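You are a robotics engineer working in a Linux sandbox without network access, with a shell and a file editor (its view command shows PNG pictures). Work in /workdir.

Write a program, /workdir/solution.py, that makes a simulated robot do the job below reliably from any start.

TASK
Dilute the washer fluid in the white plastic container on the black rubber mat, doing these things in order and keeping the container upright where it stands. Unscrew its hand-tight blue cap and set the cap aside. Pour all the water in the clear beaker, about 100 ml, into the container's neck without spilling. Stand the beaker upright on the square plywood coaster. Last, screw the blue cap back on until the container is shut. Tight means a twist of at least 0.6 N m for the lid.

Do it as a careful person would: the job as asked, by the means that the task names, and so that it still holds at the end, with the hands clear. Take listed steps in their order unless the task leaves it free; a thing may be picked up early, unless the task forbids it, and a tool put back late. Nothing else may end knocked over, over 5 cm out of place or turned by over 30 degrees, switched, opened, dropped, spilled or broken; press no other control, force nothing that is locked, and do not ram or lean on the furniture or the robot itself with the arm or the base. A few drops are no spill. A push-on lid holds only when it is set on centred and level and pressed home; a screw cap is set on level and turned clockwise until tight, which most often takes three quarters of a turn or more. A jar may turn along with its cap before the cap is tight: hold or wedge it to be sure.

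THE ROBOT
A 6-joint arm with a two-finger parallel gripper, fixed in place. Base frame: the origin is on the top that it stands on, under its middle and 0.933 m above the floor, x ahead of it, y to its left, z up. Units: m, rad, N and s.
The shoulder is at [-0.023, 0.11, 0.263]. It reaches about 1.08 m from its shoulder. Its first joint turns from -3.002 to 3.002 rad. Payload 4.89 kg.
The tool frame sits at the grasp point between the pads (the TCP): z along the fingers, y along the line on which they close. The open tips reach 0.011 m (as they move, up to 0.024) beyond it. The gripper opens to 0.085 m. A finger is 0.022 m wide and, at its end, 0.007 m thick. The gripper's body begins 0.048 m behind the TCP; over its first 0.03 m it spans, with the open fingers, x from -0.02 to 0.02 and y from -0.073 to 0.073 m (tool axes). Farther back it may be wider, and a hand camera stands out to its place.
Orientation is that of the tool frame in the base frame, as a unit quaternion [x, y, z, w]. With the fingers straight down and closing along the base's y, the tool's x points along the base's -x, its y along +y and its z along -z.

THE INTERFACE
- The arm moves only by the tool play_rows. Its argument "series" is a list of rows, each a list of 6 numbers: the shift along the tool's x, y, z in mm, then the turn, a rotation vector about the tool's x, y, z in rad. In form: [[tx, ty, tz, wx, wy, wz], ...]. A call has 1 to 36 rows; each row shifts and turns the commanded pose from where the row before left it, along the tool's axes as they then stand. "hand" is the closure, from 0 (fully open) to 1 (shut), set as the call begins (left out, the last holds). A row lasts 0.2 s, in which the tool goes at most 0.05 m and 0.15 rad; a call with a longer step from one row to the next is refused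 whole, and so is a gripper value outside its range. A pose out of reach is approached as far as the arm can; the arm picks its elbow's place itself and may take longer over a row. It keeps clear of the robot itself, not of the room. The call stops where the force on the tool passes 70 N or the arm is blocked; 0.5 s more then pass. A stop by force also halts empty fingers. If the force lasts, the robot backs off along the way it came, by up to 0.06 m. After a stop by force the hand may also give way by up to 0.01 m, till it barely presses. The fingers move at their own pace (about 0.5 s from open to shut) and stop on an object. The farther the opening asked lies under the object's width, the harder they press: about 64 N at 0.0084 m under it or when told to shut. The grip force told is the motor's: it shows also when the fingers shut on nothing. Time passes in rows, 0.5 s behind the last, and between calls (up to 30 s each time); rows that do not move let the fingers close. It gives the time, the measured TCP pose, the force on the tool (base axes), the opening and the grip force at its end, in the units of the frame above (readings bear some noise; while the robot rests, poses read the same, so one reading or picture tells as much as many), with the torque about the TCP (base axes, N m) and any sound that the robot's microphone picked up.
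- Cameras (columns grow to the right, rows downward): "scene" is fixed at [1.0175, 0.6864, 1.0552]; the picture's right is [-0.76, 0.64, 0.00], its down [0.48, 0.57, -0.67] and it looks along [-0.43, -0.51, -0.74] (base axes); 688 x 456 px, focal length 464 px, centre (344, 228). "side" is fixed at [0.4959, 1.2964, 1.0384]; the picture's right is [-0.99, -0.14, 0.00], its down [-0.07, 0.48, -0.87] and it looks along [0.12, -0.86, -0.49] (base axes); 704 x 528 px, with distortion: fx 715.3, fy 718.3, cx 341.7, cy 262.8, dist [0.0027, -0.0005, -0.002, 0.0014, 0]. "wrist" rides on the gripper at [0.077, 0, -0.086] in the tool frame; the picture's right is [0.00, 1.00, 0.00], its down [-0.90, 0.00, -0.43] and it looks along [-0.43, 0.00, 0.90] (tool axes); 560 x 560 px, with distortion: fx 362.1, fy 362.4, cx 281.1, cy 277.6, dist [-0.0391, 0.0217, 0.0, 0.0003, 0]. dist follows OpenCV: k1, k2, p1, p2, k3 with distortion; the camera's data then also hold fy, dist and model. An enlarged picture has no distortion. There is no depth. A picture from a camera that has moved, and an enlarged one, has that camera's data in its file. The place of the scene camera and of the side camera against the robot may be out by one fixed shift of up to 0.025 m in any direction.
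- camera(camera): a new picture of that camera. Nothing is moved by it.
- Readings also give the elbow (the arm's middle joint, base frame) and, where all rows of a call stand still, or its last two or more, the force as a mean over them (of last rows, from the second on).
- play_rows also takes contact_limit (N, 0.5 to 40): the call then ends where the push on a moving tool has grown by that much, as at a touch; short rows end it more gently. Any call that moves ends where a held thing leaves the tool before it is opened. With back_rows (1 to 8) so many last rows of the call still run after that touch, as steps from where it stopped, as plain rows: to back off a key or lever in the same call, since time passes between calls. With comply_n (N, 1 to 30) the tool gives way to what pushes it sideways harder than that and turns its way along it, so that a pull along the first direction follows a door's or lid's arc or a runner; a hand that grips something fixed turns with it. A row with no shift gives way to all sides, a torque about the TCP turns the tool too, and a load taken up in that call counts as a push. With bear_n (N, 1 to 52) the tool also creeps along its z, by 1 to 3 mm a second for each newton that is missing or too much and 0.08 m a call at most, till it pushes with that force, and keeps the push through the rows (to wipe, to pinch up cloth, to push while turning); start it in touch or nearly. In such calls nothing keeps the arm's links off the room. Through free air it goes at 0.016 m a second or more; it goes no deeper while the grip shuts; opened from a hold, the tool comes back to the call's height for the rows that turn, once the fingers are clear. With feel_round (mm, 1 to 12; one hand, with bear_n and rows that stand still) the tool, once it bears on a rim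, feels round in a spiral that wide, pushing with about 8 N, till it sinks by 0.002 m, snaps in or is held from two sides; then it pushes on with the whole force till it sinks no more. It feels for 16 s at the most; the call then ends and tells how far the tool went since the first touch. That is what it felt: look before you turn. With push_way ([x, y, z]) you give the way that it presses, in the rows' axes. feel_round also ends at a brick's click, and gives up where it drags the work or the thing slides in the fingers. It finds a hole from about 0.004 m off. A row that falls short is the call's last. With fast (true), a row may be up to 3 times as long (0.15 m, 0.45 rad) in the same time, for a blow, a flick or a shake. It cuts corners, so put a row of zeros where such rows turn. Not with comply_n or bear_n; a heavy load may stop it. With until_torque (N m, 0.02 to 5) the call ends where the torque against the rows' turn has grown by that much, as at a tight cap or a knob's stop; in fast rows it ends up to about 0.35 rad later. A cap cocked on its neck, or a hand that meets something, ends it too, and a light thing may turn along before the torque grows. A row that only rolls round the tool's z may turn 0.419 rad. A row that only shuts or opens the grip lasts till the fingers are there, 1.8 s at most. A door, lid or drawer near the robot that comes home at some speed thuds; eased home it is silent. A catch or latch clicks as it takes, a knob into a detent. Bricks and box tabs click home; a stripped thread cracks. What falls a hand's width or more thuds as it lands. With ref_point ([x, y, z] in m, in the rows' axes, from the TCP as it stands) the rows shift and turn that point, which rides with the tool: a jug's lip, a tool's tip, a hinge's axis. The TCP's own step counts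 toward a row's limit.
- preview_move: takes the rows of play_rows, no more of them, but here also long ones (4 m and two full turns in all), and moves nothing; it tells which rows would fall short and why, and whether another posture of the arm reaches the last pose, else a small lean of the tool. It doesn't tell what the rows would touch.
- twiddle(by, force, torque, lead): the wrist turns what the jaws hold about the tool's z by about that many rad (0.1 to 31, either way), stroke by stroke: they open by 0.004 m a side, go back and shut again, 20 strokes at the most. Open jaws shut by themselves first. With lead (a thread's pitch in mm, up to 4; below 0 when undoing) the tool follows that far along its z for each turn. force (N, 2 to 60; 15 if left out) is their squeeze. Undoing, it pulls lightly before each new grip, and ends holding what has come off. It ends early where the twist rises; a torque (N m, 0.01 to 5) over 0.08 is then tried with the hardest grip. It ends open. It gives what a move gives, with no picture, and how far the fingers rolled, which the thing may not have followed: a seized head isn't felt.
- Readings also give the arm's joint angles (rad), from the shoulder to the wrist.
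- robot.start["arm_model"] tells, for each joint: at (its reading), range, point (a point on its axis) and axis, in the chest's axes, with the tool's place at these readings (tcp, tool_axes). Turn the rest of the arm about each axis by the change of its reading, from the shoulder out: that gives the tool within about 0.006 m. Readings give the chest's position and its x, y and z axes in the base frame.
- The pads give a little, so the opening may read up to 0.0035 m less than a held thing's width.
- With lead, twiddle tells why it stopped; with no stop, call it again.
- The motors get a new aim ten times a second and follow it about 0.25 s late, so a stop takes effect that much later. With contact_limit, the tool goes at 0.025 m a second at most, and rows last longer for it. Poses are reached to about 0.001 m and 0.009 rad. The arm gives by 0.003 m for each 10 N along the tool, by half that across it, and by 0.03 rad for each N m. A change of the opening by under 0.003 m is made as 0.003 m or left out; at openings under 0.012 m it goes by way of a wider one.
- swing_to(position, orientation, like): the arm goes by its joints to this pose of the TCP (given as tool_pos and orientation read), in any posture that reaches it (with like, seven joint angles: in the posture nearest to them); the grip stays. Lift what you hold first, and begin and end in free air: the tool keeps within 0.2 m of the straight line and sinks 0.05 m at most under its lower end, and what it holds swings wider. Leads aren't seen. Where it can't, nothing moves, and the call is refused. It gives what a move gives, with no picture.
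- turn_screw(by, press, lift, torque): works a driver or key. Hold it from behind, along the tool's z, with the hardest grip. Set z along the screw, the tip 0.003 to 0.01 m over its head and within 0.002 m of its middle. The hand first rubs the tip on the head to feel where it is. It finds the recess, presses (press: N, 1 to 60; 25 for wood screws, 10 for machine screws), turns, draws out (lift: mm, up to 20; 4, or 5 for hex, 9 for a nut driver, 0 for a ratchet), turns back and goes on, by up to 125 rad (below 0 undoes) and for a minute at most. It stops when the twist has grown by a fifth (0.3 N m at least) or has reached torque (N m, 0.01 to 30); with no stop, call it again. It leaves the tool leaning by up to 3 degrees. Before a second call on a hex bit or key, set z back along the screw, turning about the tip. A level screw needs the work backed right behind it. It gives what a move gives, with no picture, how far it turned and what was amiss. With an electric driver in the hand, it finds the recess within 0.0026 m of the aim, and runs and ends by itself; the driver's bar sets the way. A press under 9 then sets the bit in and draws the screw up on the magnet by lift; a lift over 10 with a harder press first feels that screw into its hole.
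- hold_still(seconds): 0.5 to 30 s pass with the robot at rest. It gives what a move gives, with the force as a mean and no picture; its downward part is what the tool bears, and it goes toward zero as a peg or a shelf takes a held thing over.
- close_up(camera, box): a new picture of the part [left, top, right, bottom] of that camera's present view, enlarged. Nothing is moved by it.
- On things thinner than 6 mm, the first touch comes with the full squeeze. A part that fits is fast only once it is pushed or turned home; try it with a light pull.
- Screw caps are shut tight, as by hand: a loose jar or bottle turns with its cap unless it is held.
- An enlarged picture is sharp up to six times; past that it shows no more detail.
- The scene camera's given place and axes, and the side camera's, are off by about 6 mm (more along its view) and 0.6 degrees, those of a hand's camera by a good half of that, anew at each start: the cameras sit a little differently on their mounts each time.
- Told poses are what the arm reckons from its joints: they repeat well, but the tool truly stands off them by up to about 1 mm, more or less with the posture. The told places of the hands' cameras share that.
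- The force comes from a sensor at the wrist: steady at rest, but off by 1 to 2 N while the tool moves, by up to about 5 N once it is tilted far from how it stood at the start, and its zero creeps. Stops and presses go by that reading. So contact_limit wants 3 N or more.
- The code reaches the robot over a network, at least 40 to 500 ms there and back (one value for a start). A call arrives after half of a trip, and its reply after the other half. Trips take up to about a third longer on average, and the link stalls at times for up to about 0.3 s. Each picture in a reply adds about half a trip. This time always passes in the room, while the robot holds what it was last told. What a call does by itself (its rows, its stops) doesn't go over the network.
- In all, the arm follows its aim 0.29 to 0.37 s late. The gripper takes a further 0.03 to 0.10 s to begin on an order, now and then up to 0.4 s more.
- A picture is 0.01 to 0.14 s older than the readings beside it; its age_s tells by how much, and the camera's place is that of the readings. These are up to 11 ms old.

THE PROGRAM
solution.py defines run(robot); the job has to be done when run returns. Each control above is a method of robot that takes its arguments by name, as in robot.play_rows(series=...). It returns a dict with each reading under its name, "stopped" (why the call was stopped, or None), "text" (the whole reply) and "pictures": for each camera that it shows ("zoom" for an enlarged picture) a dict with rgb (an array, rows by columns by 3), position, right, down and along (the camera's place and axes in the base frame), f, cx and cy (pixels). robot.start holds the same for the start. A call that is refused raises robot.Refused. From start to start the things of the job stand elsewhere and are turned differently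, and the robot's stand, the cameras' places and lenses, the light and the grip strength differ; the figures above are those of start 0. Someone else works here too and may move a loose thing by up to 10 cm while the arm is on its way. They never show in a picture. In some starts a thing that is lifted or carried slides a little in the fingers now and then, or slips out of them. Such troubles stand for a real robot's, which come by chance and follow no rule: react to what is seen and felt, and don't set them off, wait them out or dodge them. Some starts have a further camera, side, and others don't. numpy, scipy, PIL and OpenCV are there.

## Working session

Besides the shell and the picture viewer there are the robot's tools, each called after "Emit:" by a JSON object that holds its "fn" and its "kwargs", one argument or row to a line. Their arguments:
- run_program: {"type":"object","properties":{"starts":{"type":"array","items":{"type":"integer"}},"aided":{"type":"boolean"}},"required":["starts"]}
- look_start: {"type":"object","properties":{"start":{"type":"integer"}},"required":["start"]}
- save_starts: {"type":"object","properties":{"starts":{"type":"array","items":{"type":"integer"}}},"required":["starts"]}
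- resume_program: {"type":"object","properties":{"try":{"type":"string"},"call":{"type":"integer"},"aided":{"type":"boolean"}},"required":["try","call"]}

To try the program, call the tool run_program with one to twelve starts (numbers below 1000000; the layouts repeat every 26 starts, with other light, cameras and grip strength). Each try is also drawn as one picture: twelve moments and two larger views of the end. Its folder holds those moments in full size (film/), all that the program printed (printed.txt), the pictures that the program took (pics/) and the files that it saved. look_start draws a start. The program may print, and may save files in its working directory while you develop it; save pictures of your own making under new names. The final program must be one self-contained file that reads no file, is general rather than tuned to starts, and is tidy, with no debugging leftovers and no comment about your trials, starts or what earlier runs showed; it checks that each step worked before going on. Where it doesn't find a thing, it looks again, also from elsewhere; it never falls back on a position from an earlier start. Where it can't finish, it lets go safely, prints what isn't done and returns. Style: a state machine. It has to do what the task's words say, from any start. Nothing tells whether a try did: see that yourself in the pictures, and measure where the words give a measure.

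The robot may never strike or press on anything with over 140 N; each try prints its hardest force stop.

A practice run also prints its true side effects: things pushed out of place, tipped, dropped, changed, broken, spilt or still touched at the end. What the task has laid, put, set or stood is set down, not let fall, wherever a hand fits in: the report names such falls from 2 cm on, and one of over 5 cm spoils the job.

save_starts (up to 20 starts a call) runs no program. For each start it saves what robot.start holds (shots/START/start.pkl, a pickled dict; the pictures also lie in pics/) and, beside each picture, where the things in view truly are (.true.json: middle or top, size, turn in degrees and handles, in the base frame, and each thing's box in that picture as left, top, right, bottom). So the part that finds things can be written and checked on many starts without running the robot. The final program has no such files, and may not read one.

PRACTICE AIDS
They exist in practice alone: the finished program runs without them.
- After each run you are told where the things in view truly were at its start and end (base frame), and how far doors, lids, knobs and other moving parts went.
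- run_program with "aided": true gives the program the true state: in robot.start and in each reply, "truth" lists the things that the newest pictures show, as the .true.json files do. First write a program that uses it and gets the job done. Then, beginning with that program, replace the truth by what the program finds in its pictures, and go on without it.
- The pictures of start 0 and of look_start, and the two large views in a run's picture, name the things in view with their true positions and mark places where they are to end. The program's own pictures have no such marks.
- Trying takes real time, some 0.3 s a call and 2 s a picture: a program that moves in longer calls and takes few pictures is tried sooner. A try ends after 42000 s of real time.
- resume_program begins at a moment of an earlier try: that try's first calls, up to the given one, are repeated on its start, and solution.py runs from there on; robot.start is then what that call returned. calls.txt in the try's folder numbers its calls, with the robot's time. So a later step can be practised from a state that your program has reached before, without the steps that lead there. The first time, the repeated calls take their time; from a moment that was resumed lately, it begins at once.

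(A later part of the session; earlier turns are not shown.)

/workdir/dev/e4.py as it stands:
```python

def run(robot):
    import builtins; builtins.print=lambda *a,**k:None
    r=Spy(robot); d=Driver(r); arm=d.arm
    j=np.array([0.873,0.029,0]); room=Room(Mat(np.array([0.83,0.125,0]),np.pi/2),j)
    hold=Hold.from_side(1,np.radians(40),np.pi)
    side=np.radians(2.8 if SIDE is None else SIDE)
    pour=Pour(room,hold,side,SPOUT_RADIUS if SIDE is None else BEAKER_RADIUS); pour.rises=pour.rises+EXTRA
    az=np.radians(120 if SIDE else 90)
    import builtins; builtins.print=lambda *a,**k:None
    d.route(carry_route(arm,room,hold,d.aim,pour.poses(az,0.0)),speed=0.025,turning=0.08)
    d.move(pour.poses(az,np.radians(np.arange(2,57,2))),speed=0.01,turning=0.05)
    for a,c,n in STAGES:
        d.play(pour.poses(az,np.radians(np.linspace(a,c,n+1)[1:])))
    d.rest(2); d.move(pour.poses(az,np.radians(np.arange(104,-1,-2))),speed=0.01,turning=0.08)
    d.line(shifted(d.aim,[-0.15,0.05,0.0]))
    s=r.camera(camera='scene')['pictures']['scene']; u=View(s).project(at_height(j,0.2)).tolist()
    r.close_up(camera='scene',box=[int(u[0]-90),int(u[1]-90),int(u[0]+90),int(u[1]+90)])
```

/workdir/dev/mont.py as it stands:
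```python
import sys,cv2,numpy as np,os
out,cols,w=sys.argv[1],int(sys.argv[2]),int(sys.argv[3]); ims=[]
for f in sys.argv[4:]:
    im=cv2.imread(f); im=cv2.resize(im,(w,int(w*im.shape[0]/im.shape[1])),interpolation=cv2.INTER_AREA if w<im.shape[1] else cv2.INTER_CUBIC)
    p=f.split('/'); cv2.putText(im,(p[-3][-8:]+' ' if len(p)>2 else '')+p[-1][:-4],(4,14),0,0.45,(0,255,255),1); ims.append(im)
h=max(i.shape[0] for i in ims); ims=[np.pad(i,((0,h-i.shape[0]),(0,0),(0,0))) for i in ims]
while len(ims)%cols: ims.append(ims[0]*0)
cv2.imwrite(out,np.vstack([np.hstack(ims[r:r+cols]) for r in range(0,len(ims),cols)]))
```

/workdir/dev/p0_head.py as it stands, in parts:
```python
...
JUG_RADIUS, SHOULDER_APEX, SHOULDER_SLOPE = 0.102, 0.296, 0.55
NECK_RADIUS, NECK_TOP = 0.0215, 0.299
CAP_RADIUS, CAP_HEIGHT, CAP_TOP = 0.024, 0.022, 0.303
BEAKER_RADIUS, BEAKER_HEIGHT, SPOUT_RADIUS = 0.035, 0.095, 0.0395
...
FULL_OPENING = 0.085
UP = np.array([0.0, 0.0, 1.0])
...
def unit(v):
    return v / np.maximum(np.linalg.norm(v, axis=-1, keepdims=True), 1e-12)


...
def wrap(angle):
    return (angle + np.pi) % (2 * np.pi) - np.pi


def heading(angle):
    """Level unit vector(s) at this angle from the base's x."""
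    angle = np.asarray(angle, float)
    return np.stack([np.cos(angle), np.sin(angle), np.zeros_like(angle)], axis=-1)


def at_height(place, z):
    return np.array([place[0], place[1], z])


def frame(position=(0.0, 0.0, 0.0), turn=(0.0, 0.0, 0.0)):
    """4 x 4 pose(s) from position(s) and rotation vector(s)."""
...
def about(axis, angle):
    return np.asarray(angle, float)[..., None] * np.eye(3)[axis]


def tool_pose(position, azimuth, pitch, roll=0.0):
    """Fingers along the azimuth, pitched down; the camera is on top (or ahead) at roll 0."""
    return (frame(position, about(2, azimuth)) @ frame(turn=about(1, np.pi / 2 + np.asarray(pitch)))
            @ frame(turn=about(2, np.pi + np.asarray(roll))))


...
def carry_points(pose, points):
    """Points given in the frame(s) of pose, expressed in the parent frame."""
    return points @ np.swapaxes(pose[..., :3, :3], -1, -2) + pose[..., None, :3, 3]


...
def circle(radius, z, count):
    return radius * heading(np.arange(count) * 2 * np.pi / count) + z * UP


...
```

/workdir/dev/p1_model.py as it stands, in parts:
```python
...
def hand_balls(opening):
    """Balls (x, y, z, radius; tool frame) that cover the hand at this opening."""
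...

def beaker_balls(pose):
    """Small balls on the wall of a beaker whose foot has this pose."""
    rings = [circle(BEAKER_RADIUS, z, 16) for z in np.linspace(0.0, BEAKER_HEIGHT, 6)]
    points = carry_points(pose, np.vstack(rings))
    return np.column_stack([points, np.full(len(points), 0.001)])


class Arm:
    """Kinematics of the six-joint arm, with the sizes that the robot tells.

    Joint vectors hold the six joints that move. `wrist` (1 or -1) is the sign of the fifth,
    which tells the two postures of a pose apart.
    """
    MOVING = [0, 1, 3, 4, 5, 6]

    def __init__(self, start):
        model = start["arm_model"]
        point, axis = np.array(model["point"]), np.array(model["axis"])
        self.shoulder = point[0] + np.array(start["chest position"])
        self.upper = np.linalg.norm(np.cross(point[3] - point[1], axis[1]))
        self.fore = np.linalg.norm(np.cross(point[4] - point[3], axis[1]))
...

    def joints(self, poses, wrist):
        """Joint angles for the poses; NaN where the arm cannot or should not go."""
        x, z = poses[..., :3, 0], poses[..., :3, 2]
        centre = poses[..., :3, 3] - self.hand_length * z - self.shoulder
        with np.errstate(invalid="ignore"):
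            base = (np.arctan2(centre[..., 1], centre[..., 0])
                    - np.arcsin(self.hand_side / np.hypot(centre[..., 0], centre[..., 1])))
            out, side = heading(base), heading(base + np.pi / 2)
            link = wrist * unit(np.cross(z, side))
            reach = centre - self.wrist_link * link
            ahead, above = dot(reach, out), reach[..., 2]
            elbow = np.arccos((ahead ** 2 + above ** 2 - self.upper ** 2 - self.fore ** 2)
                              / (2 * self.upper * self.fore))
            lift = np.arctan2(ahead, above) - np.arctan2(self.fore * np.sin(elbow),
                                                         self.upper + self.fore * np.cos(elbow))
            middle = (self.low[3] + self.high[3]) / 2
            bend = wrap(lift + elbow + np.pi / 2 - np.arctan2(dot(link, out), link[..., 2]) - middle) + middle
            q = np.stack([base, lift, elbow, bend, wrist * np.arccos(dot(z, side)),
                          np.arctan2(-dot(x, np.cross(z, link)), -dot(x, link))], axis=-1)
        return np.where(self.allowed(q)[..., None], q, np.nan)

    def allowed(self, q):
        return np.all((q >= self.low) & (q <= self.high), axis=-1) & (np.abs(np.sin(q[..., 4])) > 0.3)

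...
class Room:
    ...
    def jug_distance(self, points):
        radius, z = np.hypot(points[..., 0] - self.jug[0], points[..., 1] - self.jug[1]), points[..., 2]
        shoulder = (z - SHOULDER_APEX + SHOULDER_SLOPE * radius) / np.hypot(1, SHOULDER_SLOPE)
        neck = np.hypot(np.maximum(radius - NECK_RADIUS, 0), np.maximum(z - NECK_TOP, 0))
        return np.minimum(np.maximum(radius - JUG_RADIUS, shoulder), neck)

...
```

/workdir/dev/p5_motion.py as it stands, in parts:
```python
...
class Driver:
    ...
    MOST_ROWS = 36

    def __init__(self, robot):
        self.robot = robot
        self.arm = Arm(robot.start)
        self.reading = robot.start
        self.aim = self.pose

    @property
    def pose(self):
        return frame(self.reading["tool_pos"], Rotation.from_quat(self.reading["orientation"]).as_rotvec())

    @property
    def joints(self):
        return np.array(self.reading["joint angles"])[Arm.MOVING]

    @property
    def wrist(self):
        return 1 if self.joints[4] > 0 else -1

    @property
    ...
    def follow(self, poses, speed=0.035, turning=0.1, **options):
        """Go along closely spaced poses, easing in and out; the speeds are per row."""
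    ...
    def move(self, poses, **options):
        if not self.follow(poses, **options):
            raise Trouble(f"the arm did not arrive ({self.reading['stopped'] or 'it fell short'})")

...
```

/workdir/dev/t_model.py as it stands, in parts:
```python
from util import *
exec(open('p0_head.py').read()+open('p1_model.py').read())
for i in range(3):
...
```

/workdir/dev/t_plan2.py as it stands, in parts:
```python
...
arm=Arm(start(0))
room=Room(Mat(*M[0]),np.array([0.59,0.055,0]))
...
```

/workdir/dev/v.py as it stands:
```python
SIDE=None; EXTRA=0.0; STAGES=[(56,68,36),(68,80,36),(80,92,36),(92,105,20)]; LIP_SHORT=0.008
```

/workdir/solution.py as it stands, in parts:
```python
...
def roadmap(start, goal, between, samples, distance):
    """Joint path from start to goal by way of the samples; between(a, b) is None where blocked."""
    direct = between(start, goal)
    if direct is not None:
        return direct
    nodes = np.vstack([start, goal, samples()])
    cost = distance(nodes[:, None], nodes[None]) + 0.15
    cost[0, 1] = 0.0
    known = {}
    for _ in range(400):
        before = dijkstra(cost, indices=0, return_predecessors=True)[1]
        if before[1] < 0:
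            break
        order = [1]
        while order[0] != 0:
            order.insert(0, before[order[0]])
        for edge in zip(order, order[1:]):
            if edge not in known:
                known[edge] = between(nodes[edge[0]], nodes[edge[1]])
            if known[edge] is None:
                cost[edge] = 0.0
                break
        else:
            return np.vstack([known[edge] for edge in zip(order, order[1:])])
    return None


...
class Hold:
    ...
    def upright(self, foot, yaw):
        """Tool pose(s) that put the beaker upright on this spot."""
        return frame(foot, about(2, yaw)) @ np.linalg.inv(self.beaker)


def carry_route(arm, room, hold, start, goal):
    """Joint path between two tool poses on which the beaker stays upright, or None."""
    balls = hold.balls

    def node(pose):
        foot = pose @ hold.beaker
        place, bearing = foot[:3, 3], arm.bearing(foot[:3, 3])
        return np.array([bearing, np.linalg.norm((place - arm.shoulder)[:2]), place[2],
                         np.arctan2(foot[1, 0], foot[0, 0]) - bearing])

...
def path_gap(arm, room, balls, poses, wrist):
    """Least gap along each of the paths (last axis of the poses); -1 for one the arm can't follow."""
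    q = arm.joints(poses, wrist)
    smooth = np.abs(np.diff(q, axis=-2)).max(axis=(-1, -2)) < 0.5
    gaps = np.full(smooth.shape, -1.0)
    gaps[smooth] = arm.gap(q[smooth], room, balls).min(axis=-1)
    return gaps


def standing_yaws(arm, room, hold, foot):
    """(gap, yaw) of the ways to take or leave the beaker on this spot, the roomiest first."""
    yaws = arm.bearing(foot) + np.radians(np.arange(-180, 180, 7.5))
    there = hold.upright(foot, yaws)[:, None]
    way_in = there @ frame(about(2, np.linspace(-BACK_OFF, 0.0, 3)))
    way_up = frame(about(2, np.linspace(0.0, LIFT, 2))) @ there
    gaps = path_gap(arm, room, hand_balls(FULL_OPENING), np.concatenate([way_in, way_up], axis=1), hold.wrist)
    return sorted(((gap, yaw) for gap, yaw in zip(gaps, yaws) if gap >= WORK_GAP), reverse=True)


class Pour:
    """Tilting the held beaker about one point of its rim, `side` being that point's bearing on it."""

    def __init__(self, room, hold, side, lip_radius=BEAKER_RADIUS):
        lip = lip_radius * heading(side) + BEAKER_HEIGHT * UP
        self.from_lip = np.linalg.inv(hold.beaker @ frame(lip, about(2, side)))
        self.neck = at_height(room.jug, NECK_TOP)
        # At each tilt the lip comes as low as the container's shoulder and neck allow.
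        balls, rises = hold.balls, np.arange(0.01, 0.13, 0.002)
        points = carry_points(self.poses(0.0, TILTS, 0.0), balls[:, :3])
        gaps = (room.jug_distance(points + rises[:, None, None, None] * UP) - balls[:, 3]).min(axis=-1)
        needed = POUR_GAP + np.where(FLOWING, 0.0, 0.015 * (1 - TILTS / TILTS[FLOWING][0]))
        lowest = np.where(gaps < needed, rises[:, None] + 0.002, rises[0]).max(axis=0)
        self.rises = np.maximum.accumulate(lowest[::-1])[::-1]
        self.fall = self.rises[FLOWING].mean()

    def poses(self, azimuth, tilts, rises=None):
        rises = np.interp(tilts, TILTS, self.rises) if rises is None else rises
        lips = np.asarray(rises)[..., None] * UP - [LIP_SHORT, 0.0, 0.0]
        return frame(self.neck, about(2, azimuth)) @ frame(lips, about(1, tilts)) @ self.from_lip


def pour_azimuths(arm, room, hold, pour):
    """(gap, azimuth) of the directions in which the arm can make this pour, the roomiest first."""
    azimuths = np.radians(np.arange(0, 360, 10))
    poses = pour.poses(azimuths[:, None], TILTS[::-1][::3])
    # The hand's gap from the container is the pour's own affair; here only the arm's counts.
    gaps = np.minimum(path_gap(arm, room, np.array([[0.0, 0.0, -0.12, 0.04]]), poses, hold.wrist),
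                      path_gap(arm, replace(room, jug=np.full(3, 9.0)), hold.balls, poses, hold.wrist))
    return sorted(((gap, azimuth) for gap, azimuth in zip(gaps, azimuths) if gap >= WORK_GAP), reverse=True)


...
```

View /workdir/start0/pics/000_scene.png

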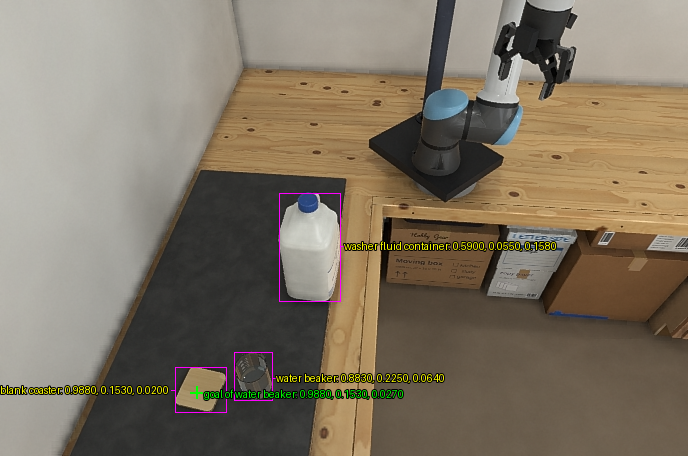

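View /workdir/start0/pics/000_wrist.png

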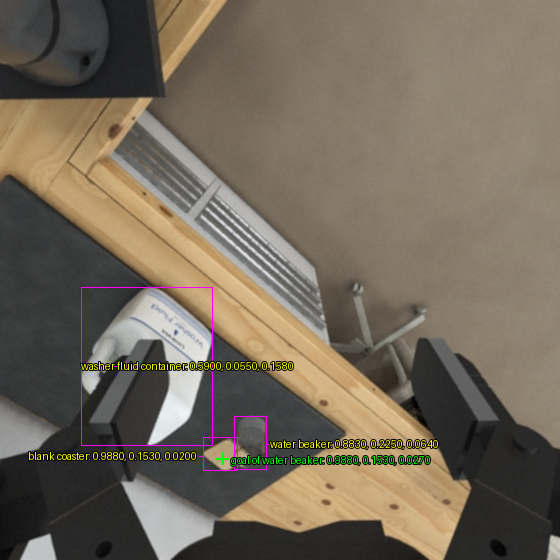

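```bash
cd /workdir; cat shots/0/pics/000_scene.true.json | head -c 2500; echo; ls runs/007_start19 runs/007_start19/pics runs/005_start19 runs/005_start19/pics; cat runs/005_start19/printed.txt | cut -c1-330; cat runs/007_start19/printed.txt | cut -c1-330 | head -40
```

```text
{"time_s": 0.0, "things": [{"name": "washer fluid container", "centre": [0.59, 0.055, 0.158], "size": [0.185, 0.128, 0.283], "yaw": -138.0, "tilt": 0, "foot_top_z": [0.016, 0.299], "handles": [[0.533, 0.003, 0.198]], "box": [279, 193, 340, 301]}, {"name": "water beaker", "centre": [0.883, 0.225, 0.064], "size": [0.075, 0.071, 0.095], "yaw": 8.0, "tilt": 0, "foot_top_z": [0.016, 0.111], "box": [234, 352, 272, 400]}, {"name": "blank coaster", "centre": [0.988, 0.153, 0.02], "size": [0.09, 0.09, 0.008], "yaw": 128.0, "tilt": 0, "foot_top_z": [0.016, 0.024], "box": [175, 367, 226, 412]}]}
runs/005_start19:
calls.txt
film
film.png
pics
printed.txt
solution.py

runs/005_start19/pics:
000_scene.json
000_scene.png
000_side.json
000_side.png
000_wrist.json
000_wrist.png

runs/007_start19:
calls.txt
film
film.png
pics
printed.txt
solution.py

runs/007_start19/pics:
017_wrist.json
017_wrist.png
022_wrist.json
022_wrist.png
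026_wrist.json
026_wrist.png
030_wrist.json
030_wrist.png
033_wrist.json
033_wrist.png
036_wrist.json
036_wrist.png
037_scene.json
037_scene.png
038_zoom.json
038_zoom.png
041_wrist.json
041_wrist.png
042_scene.json
042_scene.png
043_zoom.json
043_zoom.png
048_wrist.json
048_wrist.png
  #0 start t=0 [0.4504, 0.0842, 0.5571] F [0.0, 0.0, 0.0] M [0.0, 0.0, 0.0] w 0.0853 g 0.1 
  #1 play_rows t=6 [0.8726, 0.0284, 0.3558] F [-0.1, -0.1, 0.3] M [0.0, -0.02, 0.02] w 0.0853 g 0.0 
  #2 play_rows t=8 [0.8724, 0.0284, 0.3059] F [0.4, 0.5, 0.6] M [-0.07, 0.09, 0.02] w 0.0853 g 0.1 
  #3 play_rows{'hand': 1.0} t=10 [0.8726, 0.0283, 0.3068] F [0.1, 0.3, 3.4] M [-0.03, 0.07, 0.01] w 0.0475 g 66.4 mean force: [0.07, 0.33, 2.61]
  #4 twiddle{'by': -14, 'force': 30, 'lead': -3, 'torque': 2.0} t=21 [0.8724, 0.0296, 0.3146] F [0.4, 0.2, -0.4] M [-0.04, 0.07, -0.02] w 0.0475 g 66.3 fingers rolled: -4.712 | strokes: 2 | stopped: it has come off its thread and is still held
  #5 play_rows t=24 [0.8723, 0.0298, 0.3645] F [0.4, 0.1, -0.3] M [0.0, 0.05, -0.01] w 0.0475 g 66.0 
  #6 play_rows t=30 [0.5493, 0.2004, 0.0821] F [0.5, 0.3, 0.5] M [-0.02, 0.11, 0.0] w 0.0475 g 67.1 
  #7 play_rows{'contact_limit': 4} t=34 [0.5495, 0.2001, 0.0424] F [0.0, 0.0, 1.2] M [0.01, 0.02, 0.0] w 0.0475 g 66.5 stopped in row 14: the force on the tool changed by as much as was asked; the commanded pose now lies on the row's line, as far along as the tool got
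  #8 play_rows{'hand': 0.0} t=35 [0.5495, 0.2001, 0.0424] F [-0.1, 0.3, 0.4] M [-0.03, 0.01, 0.0] w 0.0853 g 0.0 mean force: [-0.01, 0.32, 0.5]
  #9 play_rows t=38 [0.5486, 0.2002, 0.2428] F [0.0, 0.3, -0.6] M [-0.05, 0.01, -0.01] w 0.0853 g 0.0 
  #0 start t=38 [0.5485, 0.2002, 0.243] F [0.0, 0.3, -0.6] M [-0.05, 0.01, -0.01] w 0.0853 g 0.0 
yaw -30.8310940619764 spout side 2.8310940619763927 3.141592653589793
  #1 play_rows t=42 [0.659, 0.1946, 0.1319] F [1.2, -0.5, 1.0] M [0.21, 0.21, -0.15] w 0.0853 g 0.1 
  #3 play_rows t=46 [0.7077, 0.1649, 0.0844] F [0.9, -0.4, 0.7] M [0.19, 0.14, -0.14] w 0.0853 g 0.2 
  #4 hold_still{'seconds': 2} t=48 [0.7075, 0.165, 0.0844] F [1.0, -0.3, 0.5] M [0.17, 0.13, -0.15] w 0.0853 g 0.0 mean force: [0.98, -0.29, 0.63]
  #5 play_rows{'hand': 1.0} t=50 [0.7077, 0.1659, 0.0849] F [0.7, -0.3, 2.8] M [0.14, 0.03, -0.14] w 0.07 g 65.9 mean force: [0.78, -0.1, 2.54]
  #7 play_rows t=54 [0.7083, 0.1648, 0.1345] F [1.2, -0.4, -2.2] M [0.16, 0.1, -0.17] w 0.07 g 65.5 
  #8 hold_still{'seconds': 3} t=57 [0.7083, 0.1648, 0.1345] F [1.2, -0.4, -2.3] M [0.15, 0.09, -0.17] w 0.07 g 65.8 mean force: [1.31, -0.46, -2.3]
[0.12  0.118 0.116 0.116 0.112 0.108 0.1   0.084 0.078 0.072 0.066 0.06  0.054 0.048 0.042 0.038 0.036 0.034 0.03  0.026 0.024 0.022 0.016 0.014 0.012 0.012 0.01  0.01
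 0.01  0.01  0.01  0.01  0.01  0.01  0.01  0.01 ]
0.07130590598284225 119.99999999999999
  #10 play_rows t=64 [0.8935, -0.0104, 0.3929] F [2.0, -0.6, -4.1] M [0.43, 0.03, 0.22] w 0.07 g 65.5 
  #11 hold_still{'seconds': 3} t=68 [0.8934, -0.0103, 0.393] F [2.1, -0.8, -4.1] M [0.43, 0.04, 0.24] w 0.07 g 65.8 mean force: [2.01, -0.65, -4.09]
  #13 play_rows t=74 [0.8963, -0.016, 0.3416] F [1.8, -0.6, -2.1] M [0.24, 0.2, -0.02] w 0.07 g 65.8 
  #15 play_rows t=82 [0.8918, -0.007, 0.3396] F [2.4, -1.0, -1.2] M [0.31, 0.19, -0.07] w 0.07 g 65.0 
  #19 play_rows t=91 [0.8838, 0.0062, 0.3519] F [2.8, -1.5, -1.3] M [0.31, 0.02, -0.11] w 0.07 g 64.3 
  #23 hold_still{'seconds': 2} t=96 [0.8838, 0.0062, 0.3518] F [2.4, -1.4, -1.2] M [0.32, 0.02, -0.11] w 0.07 g 64.0 mean force: [2.48, -1.43, -1.35]
  #24 play_rows t=102 [0.8937, -0.0113, 0.3932] F [2.0, -1.3, -2.5] M [0.44, 0.07, 0.23] w 0.07 g 64.4 
  #25 hold_still{'seconds': 3} t=106 [0.8937, -0.0112, 0.3932] F [1.9, -1.3, -2.4] M [0.43, 0.06, 0.22] w 0.07 g 64.4 mean force: [2.04, -1.23, -2.42]
```

```bash
cd /workdir; cat dev/exp_base.py | head -30; python3 - <<'E'
import pickle,glob
for f in glob.glob('/workdir/runs/*/shots.pkl'): print(f)
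E
ls runs/003_start7/pics runs/004_start25/pics runs/006_start19/pics; python3 dev/mont.py work/a.png 3 500 runs/006_start19/pics/*wrist.png; cat runs/003_start7/printed.txt | cut -c1-300 | head -30
```

```text
import numpy as np, cv2, pickle, time
from scipy.spatial.transform import Rotation as Rot
np.set_printoptions(precision=4, suppress=True, linewidth=160)
UP=np.array([0,0,1.])
def pose(R,p):
    T=np.eye(4); T[:3,:3]=R; T[:3,3]=p; return T
def rot(v): return Rot.from_rotvec(v).as_matrix()
def aim(az,pitch):
    """tool z along azimuth az, pitched down; camera (tool x) on the upper/outer side"""
    h=np.array([np.cos(az),np.sin(az),0]); z=h*np.cos(pitch)-UP*np.sin(pitch); x=h*np.sin(pitch)+UP*np.cos(pitch)
    return np.column_stack([x,np.cross(z,x),z])
def ik(T,br=1):
    z=T[:3,2]; W=T[:3,3]-0.242*z-np.array([0.06,0,0.263]); rho=np.hypot(W[0],W[1])
    th=np.arctan2(W[1],W[0])-np.arcsin(0.134/rho); r=np.array([np.cos(th),np.sin(th),0]); n=np.array([-np.sin(th),np.cos(th),0])
    u=np.cross(z,n); u*=br/np.linalg.norm(u); V=W-0.1*u; a,b=V@r,V[2]
    c=(a*a+b*b-0.425**2-0.392**2)/(2*0.425*0.392)
    if abs(c)>1: return None
    q4=np.arccos(c); q2=np.arctan2(a,b)-np.arctan2(0.392*np.sin(q4),0.425+0.392*c)
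    q5=q2+q4+np.pi/2-np.arctan2(u@r,u[2]); q5=(q5+1.335)%(2*np.pi)-1.335
    q6=br*np.arccos(z@n); x=T[:3,0]; q7=np.arctan2(-x@np.cross(z,u),-x@u)
    return np.array([th,q2,0,q4,q5,q6,q7])
class X:
    def __init__(s,robot):
        s.r=robot; s.cmd=None; s.last=robot.start; s.truth={}; s.n=0; s.note(robot.start,'start')
    def note(s,o,tag=''):
        s.last=o if 'tool_pos' in o else s.last
        tr=o.get('truth') or []
        if isinstance(tr,dict): tr=tr.get('things',[])
        for t in tr: s.truth[t['name']]=t
        if 'tool_pos' in o:
runs/003_start7/pics:
000_scene.json
000_scene.png
000_side.json
000_side.png
000_wrist.json
000_wrist.png
002_wrist.json
002_wrist.png
004_wrist.json
004_wrist.png
005_zoom.json
005_zoom.png
007_wrist.json
007_wrist.png
010_wrist.json
010_wrist.png
018_scene.json
018_scene.png
026_scene.json
026_scene.png
029_wrist.json
029_wrist.png
031_wrist.json
031_wrist.png
032_scene.json
032_scene.png

runs/004_start25/pics:
000_scene.json
000_scene.png
000_side.json
000_side.png
000_wrist.json
000_wrist.png
014_wrist.json
014_wrist.png
017_wrist.json
017_wrist.png
018_zoom.json
018_zoom.png
022_wrist.json
022_wrist.png
024_wrist.json
024_wrist.png
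025_scene.json
025_scene.png
026_side.json
026_side.png
028_wrist.json
028_wrist.png
032_wrist.json
032_wrist.png
035_wrist.json
035_wrist.png

runs/006_start19/pics:
016_wrist.json
016_wrist.png
021_wrist.json
021_wrist.png
025_wrist.json
025_wrist.png
029_wrist.json
029_wrist.png
032_wrist.json
032_wrist.png
035_wrist.json
035_wrist.png
036_scene.json
036_scene.png
037_zoom.json
037_zoom.png
042_wrist.json
042_wrist.png
start t=0.0 p [0.4668, -0.1875, 0.5527] F [0.0, 0.0, 0.0] M [0.0, 0.0, 0.0] w 0.0853 g 0.1 q [-0.737, -0.115, 0.0, 1.403, 1.288, 1.571, -0.737]   ['scene', 'wrist', 'side']
[{'name': 'washer fluid container', 'centre': [0.578, -0.155, 0.158], 'size': [0.185, 0.128, 0.283], 'yaw': 37.0, 'tilt': 0, 'foot_top_z': [0.016, 0.299], 'handles': [[0.639, -0.108, 0.198]]}, {'name': 'water beaker', 'centre': [0.827, -0.061, 0.064], 'size': [0.075, 0.071, 0.095], 'yaw': 125.0, 'ti
[-0.7365 -0.1166  0.      1.4045  1.2893  1.5695 -0.7365]
above t=1.7 p [0.5786, -0.1545, 0.4227] F [-0.5, -0.2, 0.2] M [0.02, -0.08, 0.01] w 0.0853 g 0.1 q [-0.539, 0.08, 0.0, 1.545, 1.62, 1.571, -0.25]   []
     err mm [-0.4315  0.651   0.3   ] rad [-0.0011  0.0062  0.0004]
clock: 1.7
tool_pos: [0.5786, -0.1545, 0.4227]
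orientation: [0.145, 0.989, 0.001, -0.003]
ft_force: [-0.5, -0.2, 0.2]
wrist_torque: [0.02, -0.08, 0.01]
width: 0.0853
grip_force: 0.1
joint angles: [-0.539, 0.08, 0.0, 1.545, 1.62, 1.571, -0.25]
elbow: [0.093, -0.0122, 0.6869]
joints allow a turn about the tool's z of: [3.316, -2.793]
chest position: [0.0001, -0.0002, 0.2632]
chest axes: [[1.0, 0.0, 0.0], [0.0, 1.0, 0.0], [0.0, 0.0, 1.0]]
dict_keys(['stopped', 'text', 'clock', 'tool_pos', 'orientation', 'ft_force', 'wrist_torque', 'width', 'grip_force', 'joint angles', 'elbow', "joints allow a turn about the tool's z of", 'chest position', 'chest axes', 'truth', 'pictures'])
taken dict_keys(['stopped', 'text', 'taken', 'truth', 'pictures']) [{'name': 'washer fluid container', 'centre': [0.578, -0.155, 0.158], 'size': [0.185, 0.128, 0.283], 'yaw': 37.0, 'tilt': 0, 'foot_top_z': [0.016, 0.299], 'handles': [[0.639, -0.108, 0.198]]}, {'name': 'water beaker', 'centre': [0.82
above t=3.0 p [0.5782, -0.1558, 0.3432] F [0.2, 0.3, 0.1] M [-0.06, 0.02, 0.02] w 0.0853 g 0.0 q [-0.543, 0.105, 0.0, 1.728, 1.836, 1.569, -0.253]   []
     err mm [-0.4209 -0.7091 -0.2   ] rad [-0.0009 -0.0059 -0.0019]
{'position': array([ 0.5037, -0.1354,  0.4298]), 'right': array([ 0.286 ,  0.9582, -0.0002]), 'down': array([ 0.8624, -0.2572,  0.436 ]), 'along': array([ 0.4177, -0.1249, -0.8999]), 'f': 1006.8, 'cx': 283.1, 'cy': 216.9, 'age_s': 0.093} (560, 560, 3)
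down t=5.0 p [0.5767, -0.1549, 0.2987] F [0.3, -0.4, 0.1] M [0.04, 0.03, 0.01] w 0.0853 g 0.0 q [-0.543, 0.134, 0.0, 1.812, 1.951, 1.569, -0.253]   []
     err mm [ 1.2741 -0.2769  0.3   ] rad [-0.0009 -0.0059 -0.0019]
hand t=7.0 p [0.5774, -0.1542, 0.3] F [-0.5, 0.0, 2.6] M [0.08, 0.01, 0.01] w 0.0472 g 76.0 q [-0.541, 0.136, 0.0, 1.805, 1.941, 1.571, -0.251]   []
clock: 7.0
tool_pos: [0.5774, -0.1542, 0.3]
orientation: [0.144, 0.99, 0.0, -0.001]
ft_force: [-0.5, 0.0, 2.6]
mean force: [-0.36, 0.32, 2.04]
```

View /workdir/work/a.png

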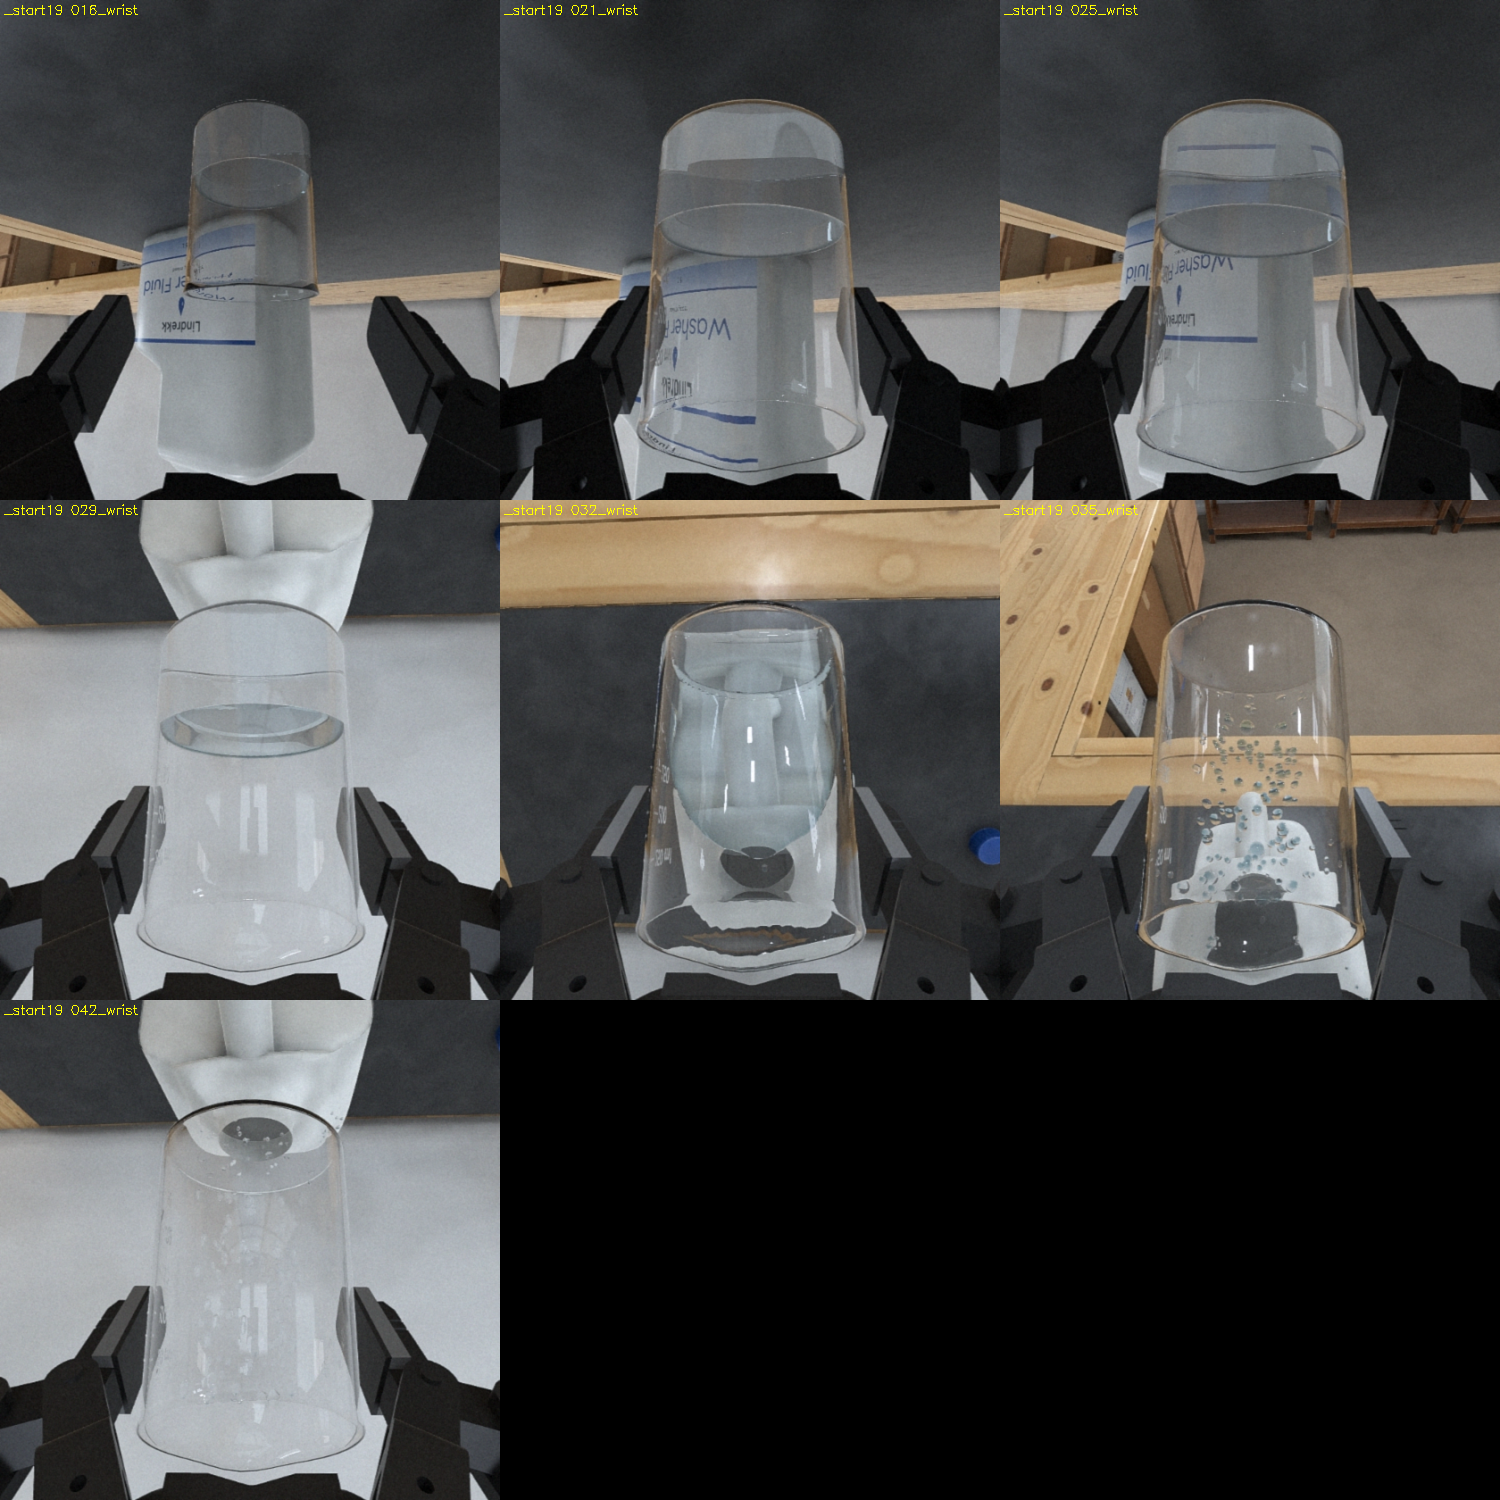

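```bash
cd /workdir/dev; mkdir -p old; cp p*.py old/; mv e1.py e2.py e3.py e4.py exp_base.py t_plan.py t_plan2.py t_model.py v.py old/
python3 - <<'E'
import re
s=open('p1_model.py').read()
s=s.replace('''    Joint vectors hold the six joints that move. `wrist` (1 or -1) is the sign of the fifth,
    which tells the two postures of a pose apart.
''','''    Joint vectors hold the six joints that move. The elbow stays up and the wrist is never flipped.
''')
s=s.replace('def joints(self, poses, wrist):','def joints(self, poses):').replace('link = wrist * unit(','link = unit(').replace('bend, wrist * np.arccos','bend, np.arccos')
s=s.replace('(np.abs(np.sin(q[..., 4])) > 0.3)','(np.sin(q[..., 4]) > 0.3)')
s=s.replace('''def beaker_balls(pose):''','''def cap_balls(pose):
    """Balls that fill a cap whose top has this pose."""
    points = carry_points(pose, circle(CAP_RADIUS - CAP_HEIGHT / 2, -CAP_HEIGHT / 2, 8))
    return np.column_stack([points, np.full(len(points), CAP_HEIGHT / 2 + 0.002)])


def beaker_balls(pose):''')
open('p1_model.py','w').write(s)
s=open('p5_motion.py').read()
s=s.replace('''    @property
    def wrist(self):
        return 1 if self.joints[4] > 0 else -1

''','')
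open('p5_motion.py','w').write(s)
E
cat > p2_plan.py <<'E'


# ------------------------------------------------------------------------------------ planning

TRAVEL_GAP = 0.022                          # kept from everything on free ways
WORK_GAP = 0.012                            # kept while reaching for or setting down a thing
POUR_GAP = 0.007                            # kept between the container and the beaker or hand
BACK_OFF = 0.075                            # length of the straight way in to the beaker and out again
LIFT = 0.05
LIP_SHORT = 0.01                            # the lip stays this far short of the neck's middle
TILTS = np.radians(np.arange(0, 106, 3))
FLOWING = TILTS > np.radians(56)
JOINT_WEIGHTS = np.array([1.0, 1.0, 0.7, 0.4, 0.4, 0.15])


def roadmap(start, goal, between, samples, distance):
    """Joint path from start to goal by way of the samples; between(a, b) is None where blocked."""
    direct = between(start, goal)
    if direct is not None:
        return direct
    nodes = np.vstack([start, goal, samples()])
    cost = distance(nodes[:, None], nodes[None]) + 0.15
    cost[0, 1] = 0.0
    known = {}
    for _ in range(400):
        before = dijkstra(cost, indices=0, return_predecessors=True)[1]
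        if before[1] < 0:
            break
        order = [1]
        while order[0] != 0:
            order.insert(0, before[order[0]])
        for edge in zip(order, order[1:]):
            if edge not in known:
                known[edge] = between(nodes[edge[0]], nodes[edge[1]])
            if known[edge] is None:
                cost[edge] = 0.0
                break
        else:
            return np.vstack([known[edge] for edge in zip(order, order[1:])])
    return None


def joint_distance(a, b):
    return np.linalg.norm((a - b) * JOINT_WEIGHTS, axis=-1)


def free_route(arm, room, balls, start, goal):
    """Joint path between two tool poses, or None."""
    def between(a, b):
        path = np.linspace(a, b, int(joint_distance(a, b) / 0.012) + 2)
        return path if arm.gap(path, room, balls).min() >= need else None

    def samples():
        rng = np.random.default_rng(0)
        q = ends[0] + rng.random((1500, 1)) * (ends[1] - ends[0])
        q += rng.normal(size=q.shape) * [0.45, 0.5, 0.5, 0.75, 0.6, 0.6] * rng.random((1500, 1))
        return q[arm.gap(q, room, balls) > TRAVEL_GAP + 0.01][:120]

    ends = arm.joints(np.array([start, goal]))
    need = min(TRAVEL_GAP, arm.gap(ends, room, balls).min() - 0.002)
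    return roadmap(ends[0], ends[1], between, samples, joint_distance) if need > -0.02 else None


@dataclass(frozen=True)
class Hold:
    """How the beaker sits in the hand, which takes it from the side with the camera underneath.

    `beaker` is the pose of its foot in the tool frame, x pointing away from the wrist, and
    `spout` is the bearing of the spout on it.
    """
    beaker: np.ndarray
    spout: float = 0.0

    @classmethod
    def pitched(cls, pitch):
        depth = min(0.045, (0.045 - BEAKER_RADIUS * np.cos(pitch)) / np.sin(pitch))
        tool = tool_pose((BEAKER_HEIGHT - depth) * UP, 0.0, pitch, np.pi) @ frame([0, 0, -0.003])
        return cls(np.linalg.inv(tool))

    @property
    def balls(self):
        return np.vstack([hand_balls(2 * BEAKER_RADIUS), beaker_balls(self.beaker)])

    def upright(self, foot, yaw):
        """Tool pose(s) that put the beaker upright on this spot."""
        return frame(foot, about(2, yaw)) @ np.linalg.inv(self.beaker)


def carry_route(arm, room, hold, start, goal):
    """Joint path between two tool poses on which the beaker stays upright, or None."""
    balls = hold.balls

    def node(pose):
        foot = pose @ hold.beaker
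        place, bearing = foot[:3, 3], arm.bearing(foot[:3, 3])
        return np.array([bearing, np.linalg.norm((place - arm.shoulder)[:2]), place[2],
                         np.arctan2(foot[1, 0], foot[0, 0]) - bearing])

    def joints(nodes):
        feet = at_height(arm.shoulder, 0.0) + nodes[:, 1:2] * heading(nodes[:, 0]) + nodes[:, 2:3] * UP
        return arm.joints(hold.upright(feet, nodes[:, 0] + nodes[:, 3]))

    def span(a, b):
        return np.concatenate([(b - a)[..., :3], wrap(b - a)[..., 3:]], axis=-1)

    def distance(a, b):
        return np.linalg.norm(span(a, b) * [0.8, 1.0, 1.0, 0.25], axis=-1)

    def between(a, b):
        path = joints(np.linspace(a, a + span(a, b), int(distance(a, b) / 0.01) + 2))
        smooth = np.abs(np.diff(path, axis=0)).max() < 0.3
        return path if smooth and arm.gap(path, room, balls).min() >= need else None

    def samples():
        rng = np.random.default_rng(0)
        low, high = np.minimum(*ends) - [0.4, 0.2, 0, 0], np.maximum(*ends) + [0.4, 0.1, 0.15, 0]
        nodes = rng.uniform([*low[:3], -np.pi], [*high[:3], np.pi], (1500, 4))
        return nodes[arm.gap(joints(nodes), room, balls) > TRAVEL_GAP + 0.01][:120]

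    ends = np.array([node(start), node(goal)])
    need = min(TRAVEL_GAP, arm.gap(joints(ends), room, balls).min() - 0.002)
    return roadmap(ends[0], ends[1], between, samples, distance) if need > 0 else None


def path_gap(arm, room, balls, poses):
    """Least gap along each of the paths (last axis of the poses); -1 for one the arm can't follow."""
    q = arm.joints(poses)
    smooth = np.abs(np.diff(q, axis=-2)).max(axis=(-1, -2)) < 0.5
    gaps = np.full(smooth.shape, -1.0)
    gaps[smooth] = arm.gap(q[smooth], room, balls).min(axis=-1)
    return gaps


def standing_yaws(arm, room, hold, foot):
    """(gap, yaw) of the ways to take or leave the beaker on this spot, the roomiest first."""
    yaws = arm.bearing(foot) + np.radians(np.arange(-180, 180, 7.5))
    there = hold.upright(foot, yaws)[:, None]
    way_in = there @ frame(about(2, np.linspace(-BACK_OFF, 0.0, 3)))
    way_up = frame(about(2, np.linspace(0.0, LIFT, 2))) @ there
    gaps = path_gap(arm, room, hand_balls(FULL_OPENING), np.concatenate([way_in, way_up], axis=1))
    return sorted(((gap, yaw) for gap, yaw in zip(gaps, yaws) if gap >= WORK_GAP), reverse=True)


class Pour:
    """Tilting the held beaker about one point of its rim, `side` being that point's bearing on it."""

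    def __init__(self, room, hold, side):
        lip = (SPOUT_RADIUS if side == hold.spout else BEAKER_RADIUS) * heading(side) + BEAKER_HEIGHT * UP
        self.from_lip = np.linalg.inv(hold.beaker @ frame(lip, about(2, side)))
        self.neck = at_height(room.jug, NECK_TOP)
        # At each tilt the lip comes as low as the container's shoulder and neck allow.
        balls, rises = hold.balls, np.arange(0.01, 0.13, 0.002)
        points = carry_points(self.poses(0.0, TILTS, 0.0), balls[:, :3])
        gaps = (room.jug_distance(points + rises[:, None, None, None] * UP) - balls[:, 3]).min(axis=-1)
        needed = POUR_GAP + np.where(FLOWING, 0.0, 0.015 * (1 - TILTS / TILTS[FLOWING][0]))
        lowest = np.where(gaps < needed, rises[:, None] + 0.002, rises[0]).max(axis=0)
        self.rises = np.maximum.accumulate(lowest[::-1])[::-1]
        self.fall = self.rises[FLOWING].mean()

    def poses(self, azimuth, tilts, rises=None):
        rises = np.interp(tilts, TILTS, self.rises) if rises is None else rises
        lips = np.asarray(rises)[..., None] * UP - [LIP_SHORT, 0.0, 0.0]
        return frame(self.neck, about(2, azimuth)) @ frame(lips, about(1, tilts)) @ self.from_lip


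def pouring_sides(spout):
    """(cost, side): the water leaves by the spout, or else by plain rim well away from it."""
    sides = [(abs(spout) / 2, spout)] if abs(spout) < np.radians(70) else []
    return sorted(sides + [(1.0 + abs(side) / 2, side) for side in np.radians(np.arange(-75, 76, 15))
                           if abs(wrap(side - spout)) > np.radians(55)])


def plan_pour(arm, room, hold, side, start):
    """(pour, azimuth, route to its first pose) for pouring over this side, or None."""
    pour, azimuths = Pour(room, hold, side), np.radians(np.arange(0, 360, 10))
    poses = pour.poses(azimuths[:, None], TILTS[::-1][::3])
    # The hand's gap from the container is the pour's own affair; here only the arm's counts.
    gaps = np.minimum(path_gap(arm, room, np.array([[0.0, 0.0, -0.12, 0.04]]), poses),
                      path_gap(arm, replace(room, jug=np.full(3, 9.0)), hold.balls, poses))
    merit = np.minimum(gaps, 0.04) - 0.01 * joint_distance(arm.joints(poses[:, -1]), arm.joints(start))
    for index in sorted(np.flatnonzero(gaps >= WORK_GAP), key=lambda k: -merit[k])[:4] if pour.fall < 0.03 else ():
        route = carry_route(arm, room, hold, start, pour.poses(azimuths[index], 0.0))
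        if route is not None:
            return pour, azimuths[index], route
    return None


def beaker_grasps(arm, room, foot, spout, coaster, pouring):
    """Yield (hold, yaw) for taking the beaker so that the rest of its way is open, the best first."""
    options = []
    for pitch in np.radians([30, 40, 50, 60, 70, 80]):
        hold = Hold.pitched(pitch)
        on_coaster = standing_yaws(arm, room, hold, coaster)
        for gap, yaw in standing_yaws(arm, room, hold, foot):
            side_of_spout = wrap(spout - yaw)
            cost = (abs(pitch - np.radians(45)) + 60 * max(0.035 - gap, 0.0)
                    + (40 * max(0.03 - on_coaster[0][0], 0.0) if on_coaster else 5.0)
                    + 2.0 * (np.radians(70) < abs(side_of_spout) < np.radians(125)))
            options += [(cost + extra, replace(hold, spout=side_of_spout), yaw, side)
                        for extra, side in (pouring_sides(side_of_spout) if pouring else [(0.0, None)])]
    hopeless = []
    for _, hold, yaw, side in sorted(options, key=lambda option: option[0]):
        if pouring:
            kind = (round(hold.beaker[0, 0], 2), round(side / np.radians(15)), side == hold.spout)
            if kind in hopeless or not plan_pour(arm, room, hold, side, hold.upright(foot + LIFT * UP, yaw)):
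                hopeless.append(kind)
                continue
        yield hold, yaw


def turning_range(arm, room, top):
    """Tool poses, straight down and in clockwise order, for the longest free stroke on the cap."""
    step, most = 0.1, 32
    poses = tool_pose(top, arm.bearing(top), np.pi / 2, np.arange(-31, 63) * step)
    q = arm.joints(poses)
    gaps = arm.gap(q, replace(room, jug=room.jug + 0.0), hand_balls(CAP_OPENING)[:5])
    gaps[1:][np.abs(np.diff(q[:, 5])) > 1.0] = -1.0
    for length in range(most, 9, -2):
        least = np.lib.stride_tricks.sliding_window_view(gaps, length).min(axis=1)
        if least.max() >= WORK_GAP + 0.005:
            return poses[least.argmax():least.argmax() + length]
    return None


def viewpoints(arm, room, balls, mount, poses, target, slope, now):
    """Of these tool poses, those with a free sight of the target, the best first.

    The best look down at about this slope, have room around them and lie near the pose `now`.
    """
    poses = poses.reshape(-1, 4, 4)
    lines, q = (poses @ mount)[:, :3, 3] - target, arm.joints(poses)
    cost = 4 * np.abs(np.arcsin(unit(lines)[:, 2]) - slope) + joint_distance(q, arm.joints(now))
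    on_the_way = target + np.linspace(0.0, 1.0, 16)[:, None, None] * lines
    hidden = (room.jug_distance(on_the_way).min(axis=0) < 0.04) & (target[2] < SHOULDER_APEX - 0.05)
    order = np.argsort(cost + 2 * hidden)[:min(600, np.isfinite(cost).sum())]
    gaps = arm.gap(q[order], room, balls)
    cost = (cost + 2 * hidden)[order] + 20 * np.maximum(0.05 - gaps, 0.0)
    return poses[order[[k for k in np.argsort(cost) if gaps[k] > TRAVEL_GAP]]]
E
grep -n "FULL_OPENING = " p0_head.py
```

```text
24:FULL_OPENING = 0.085
```

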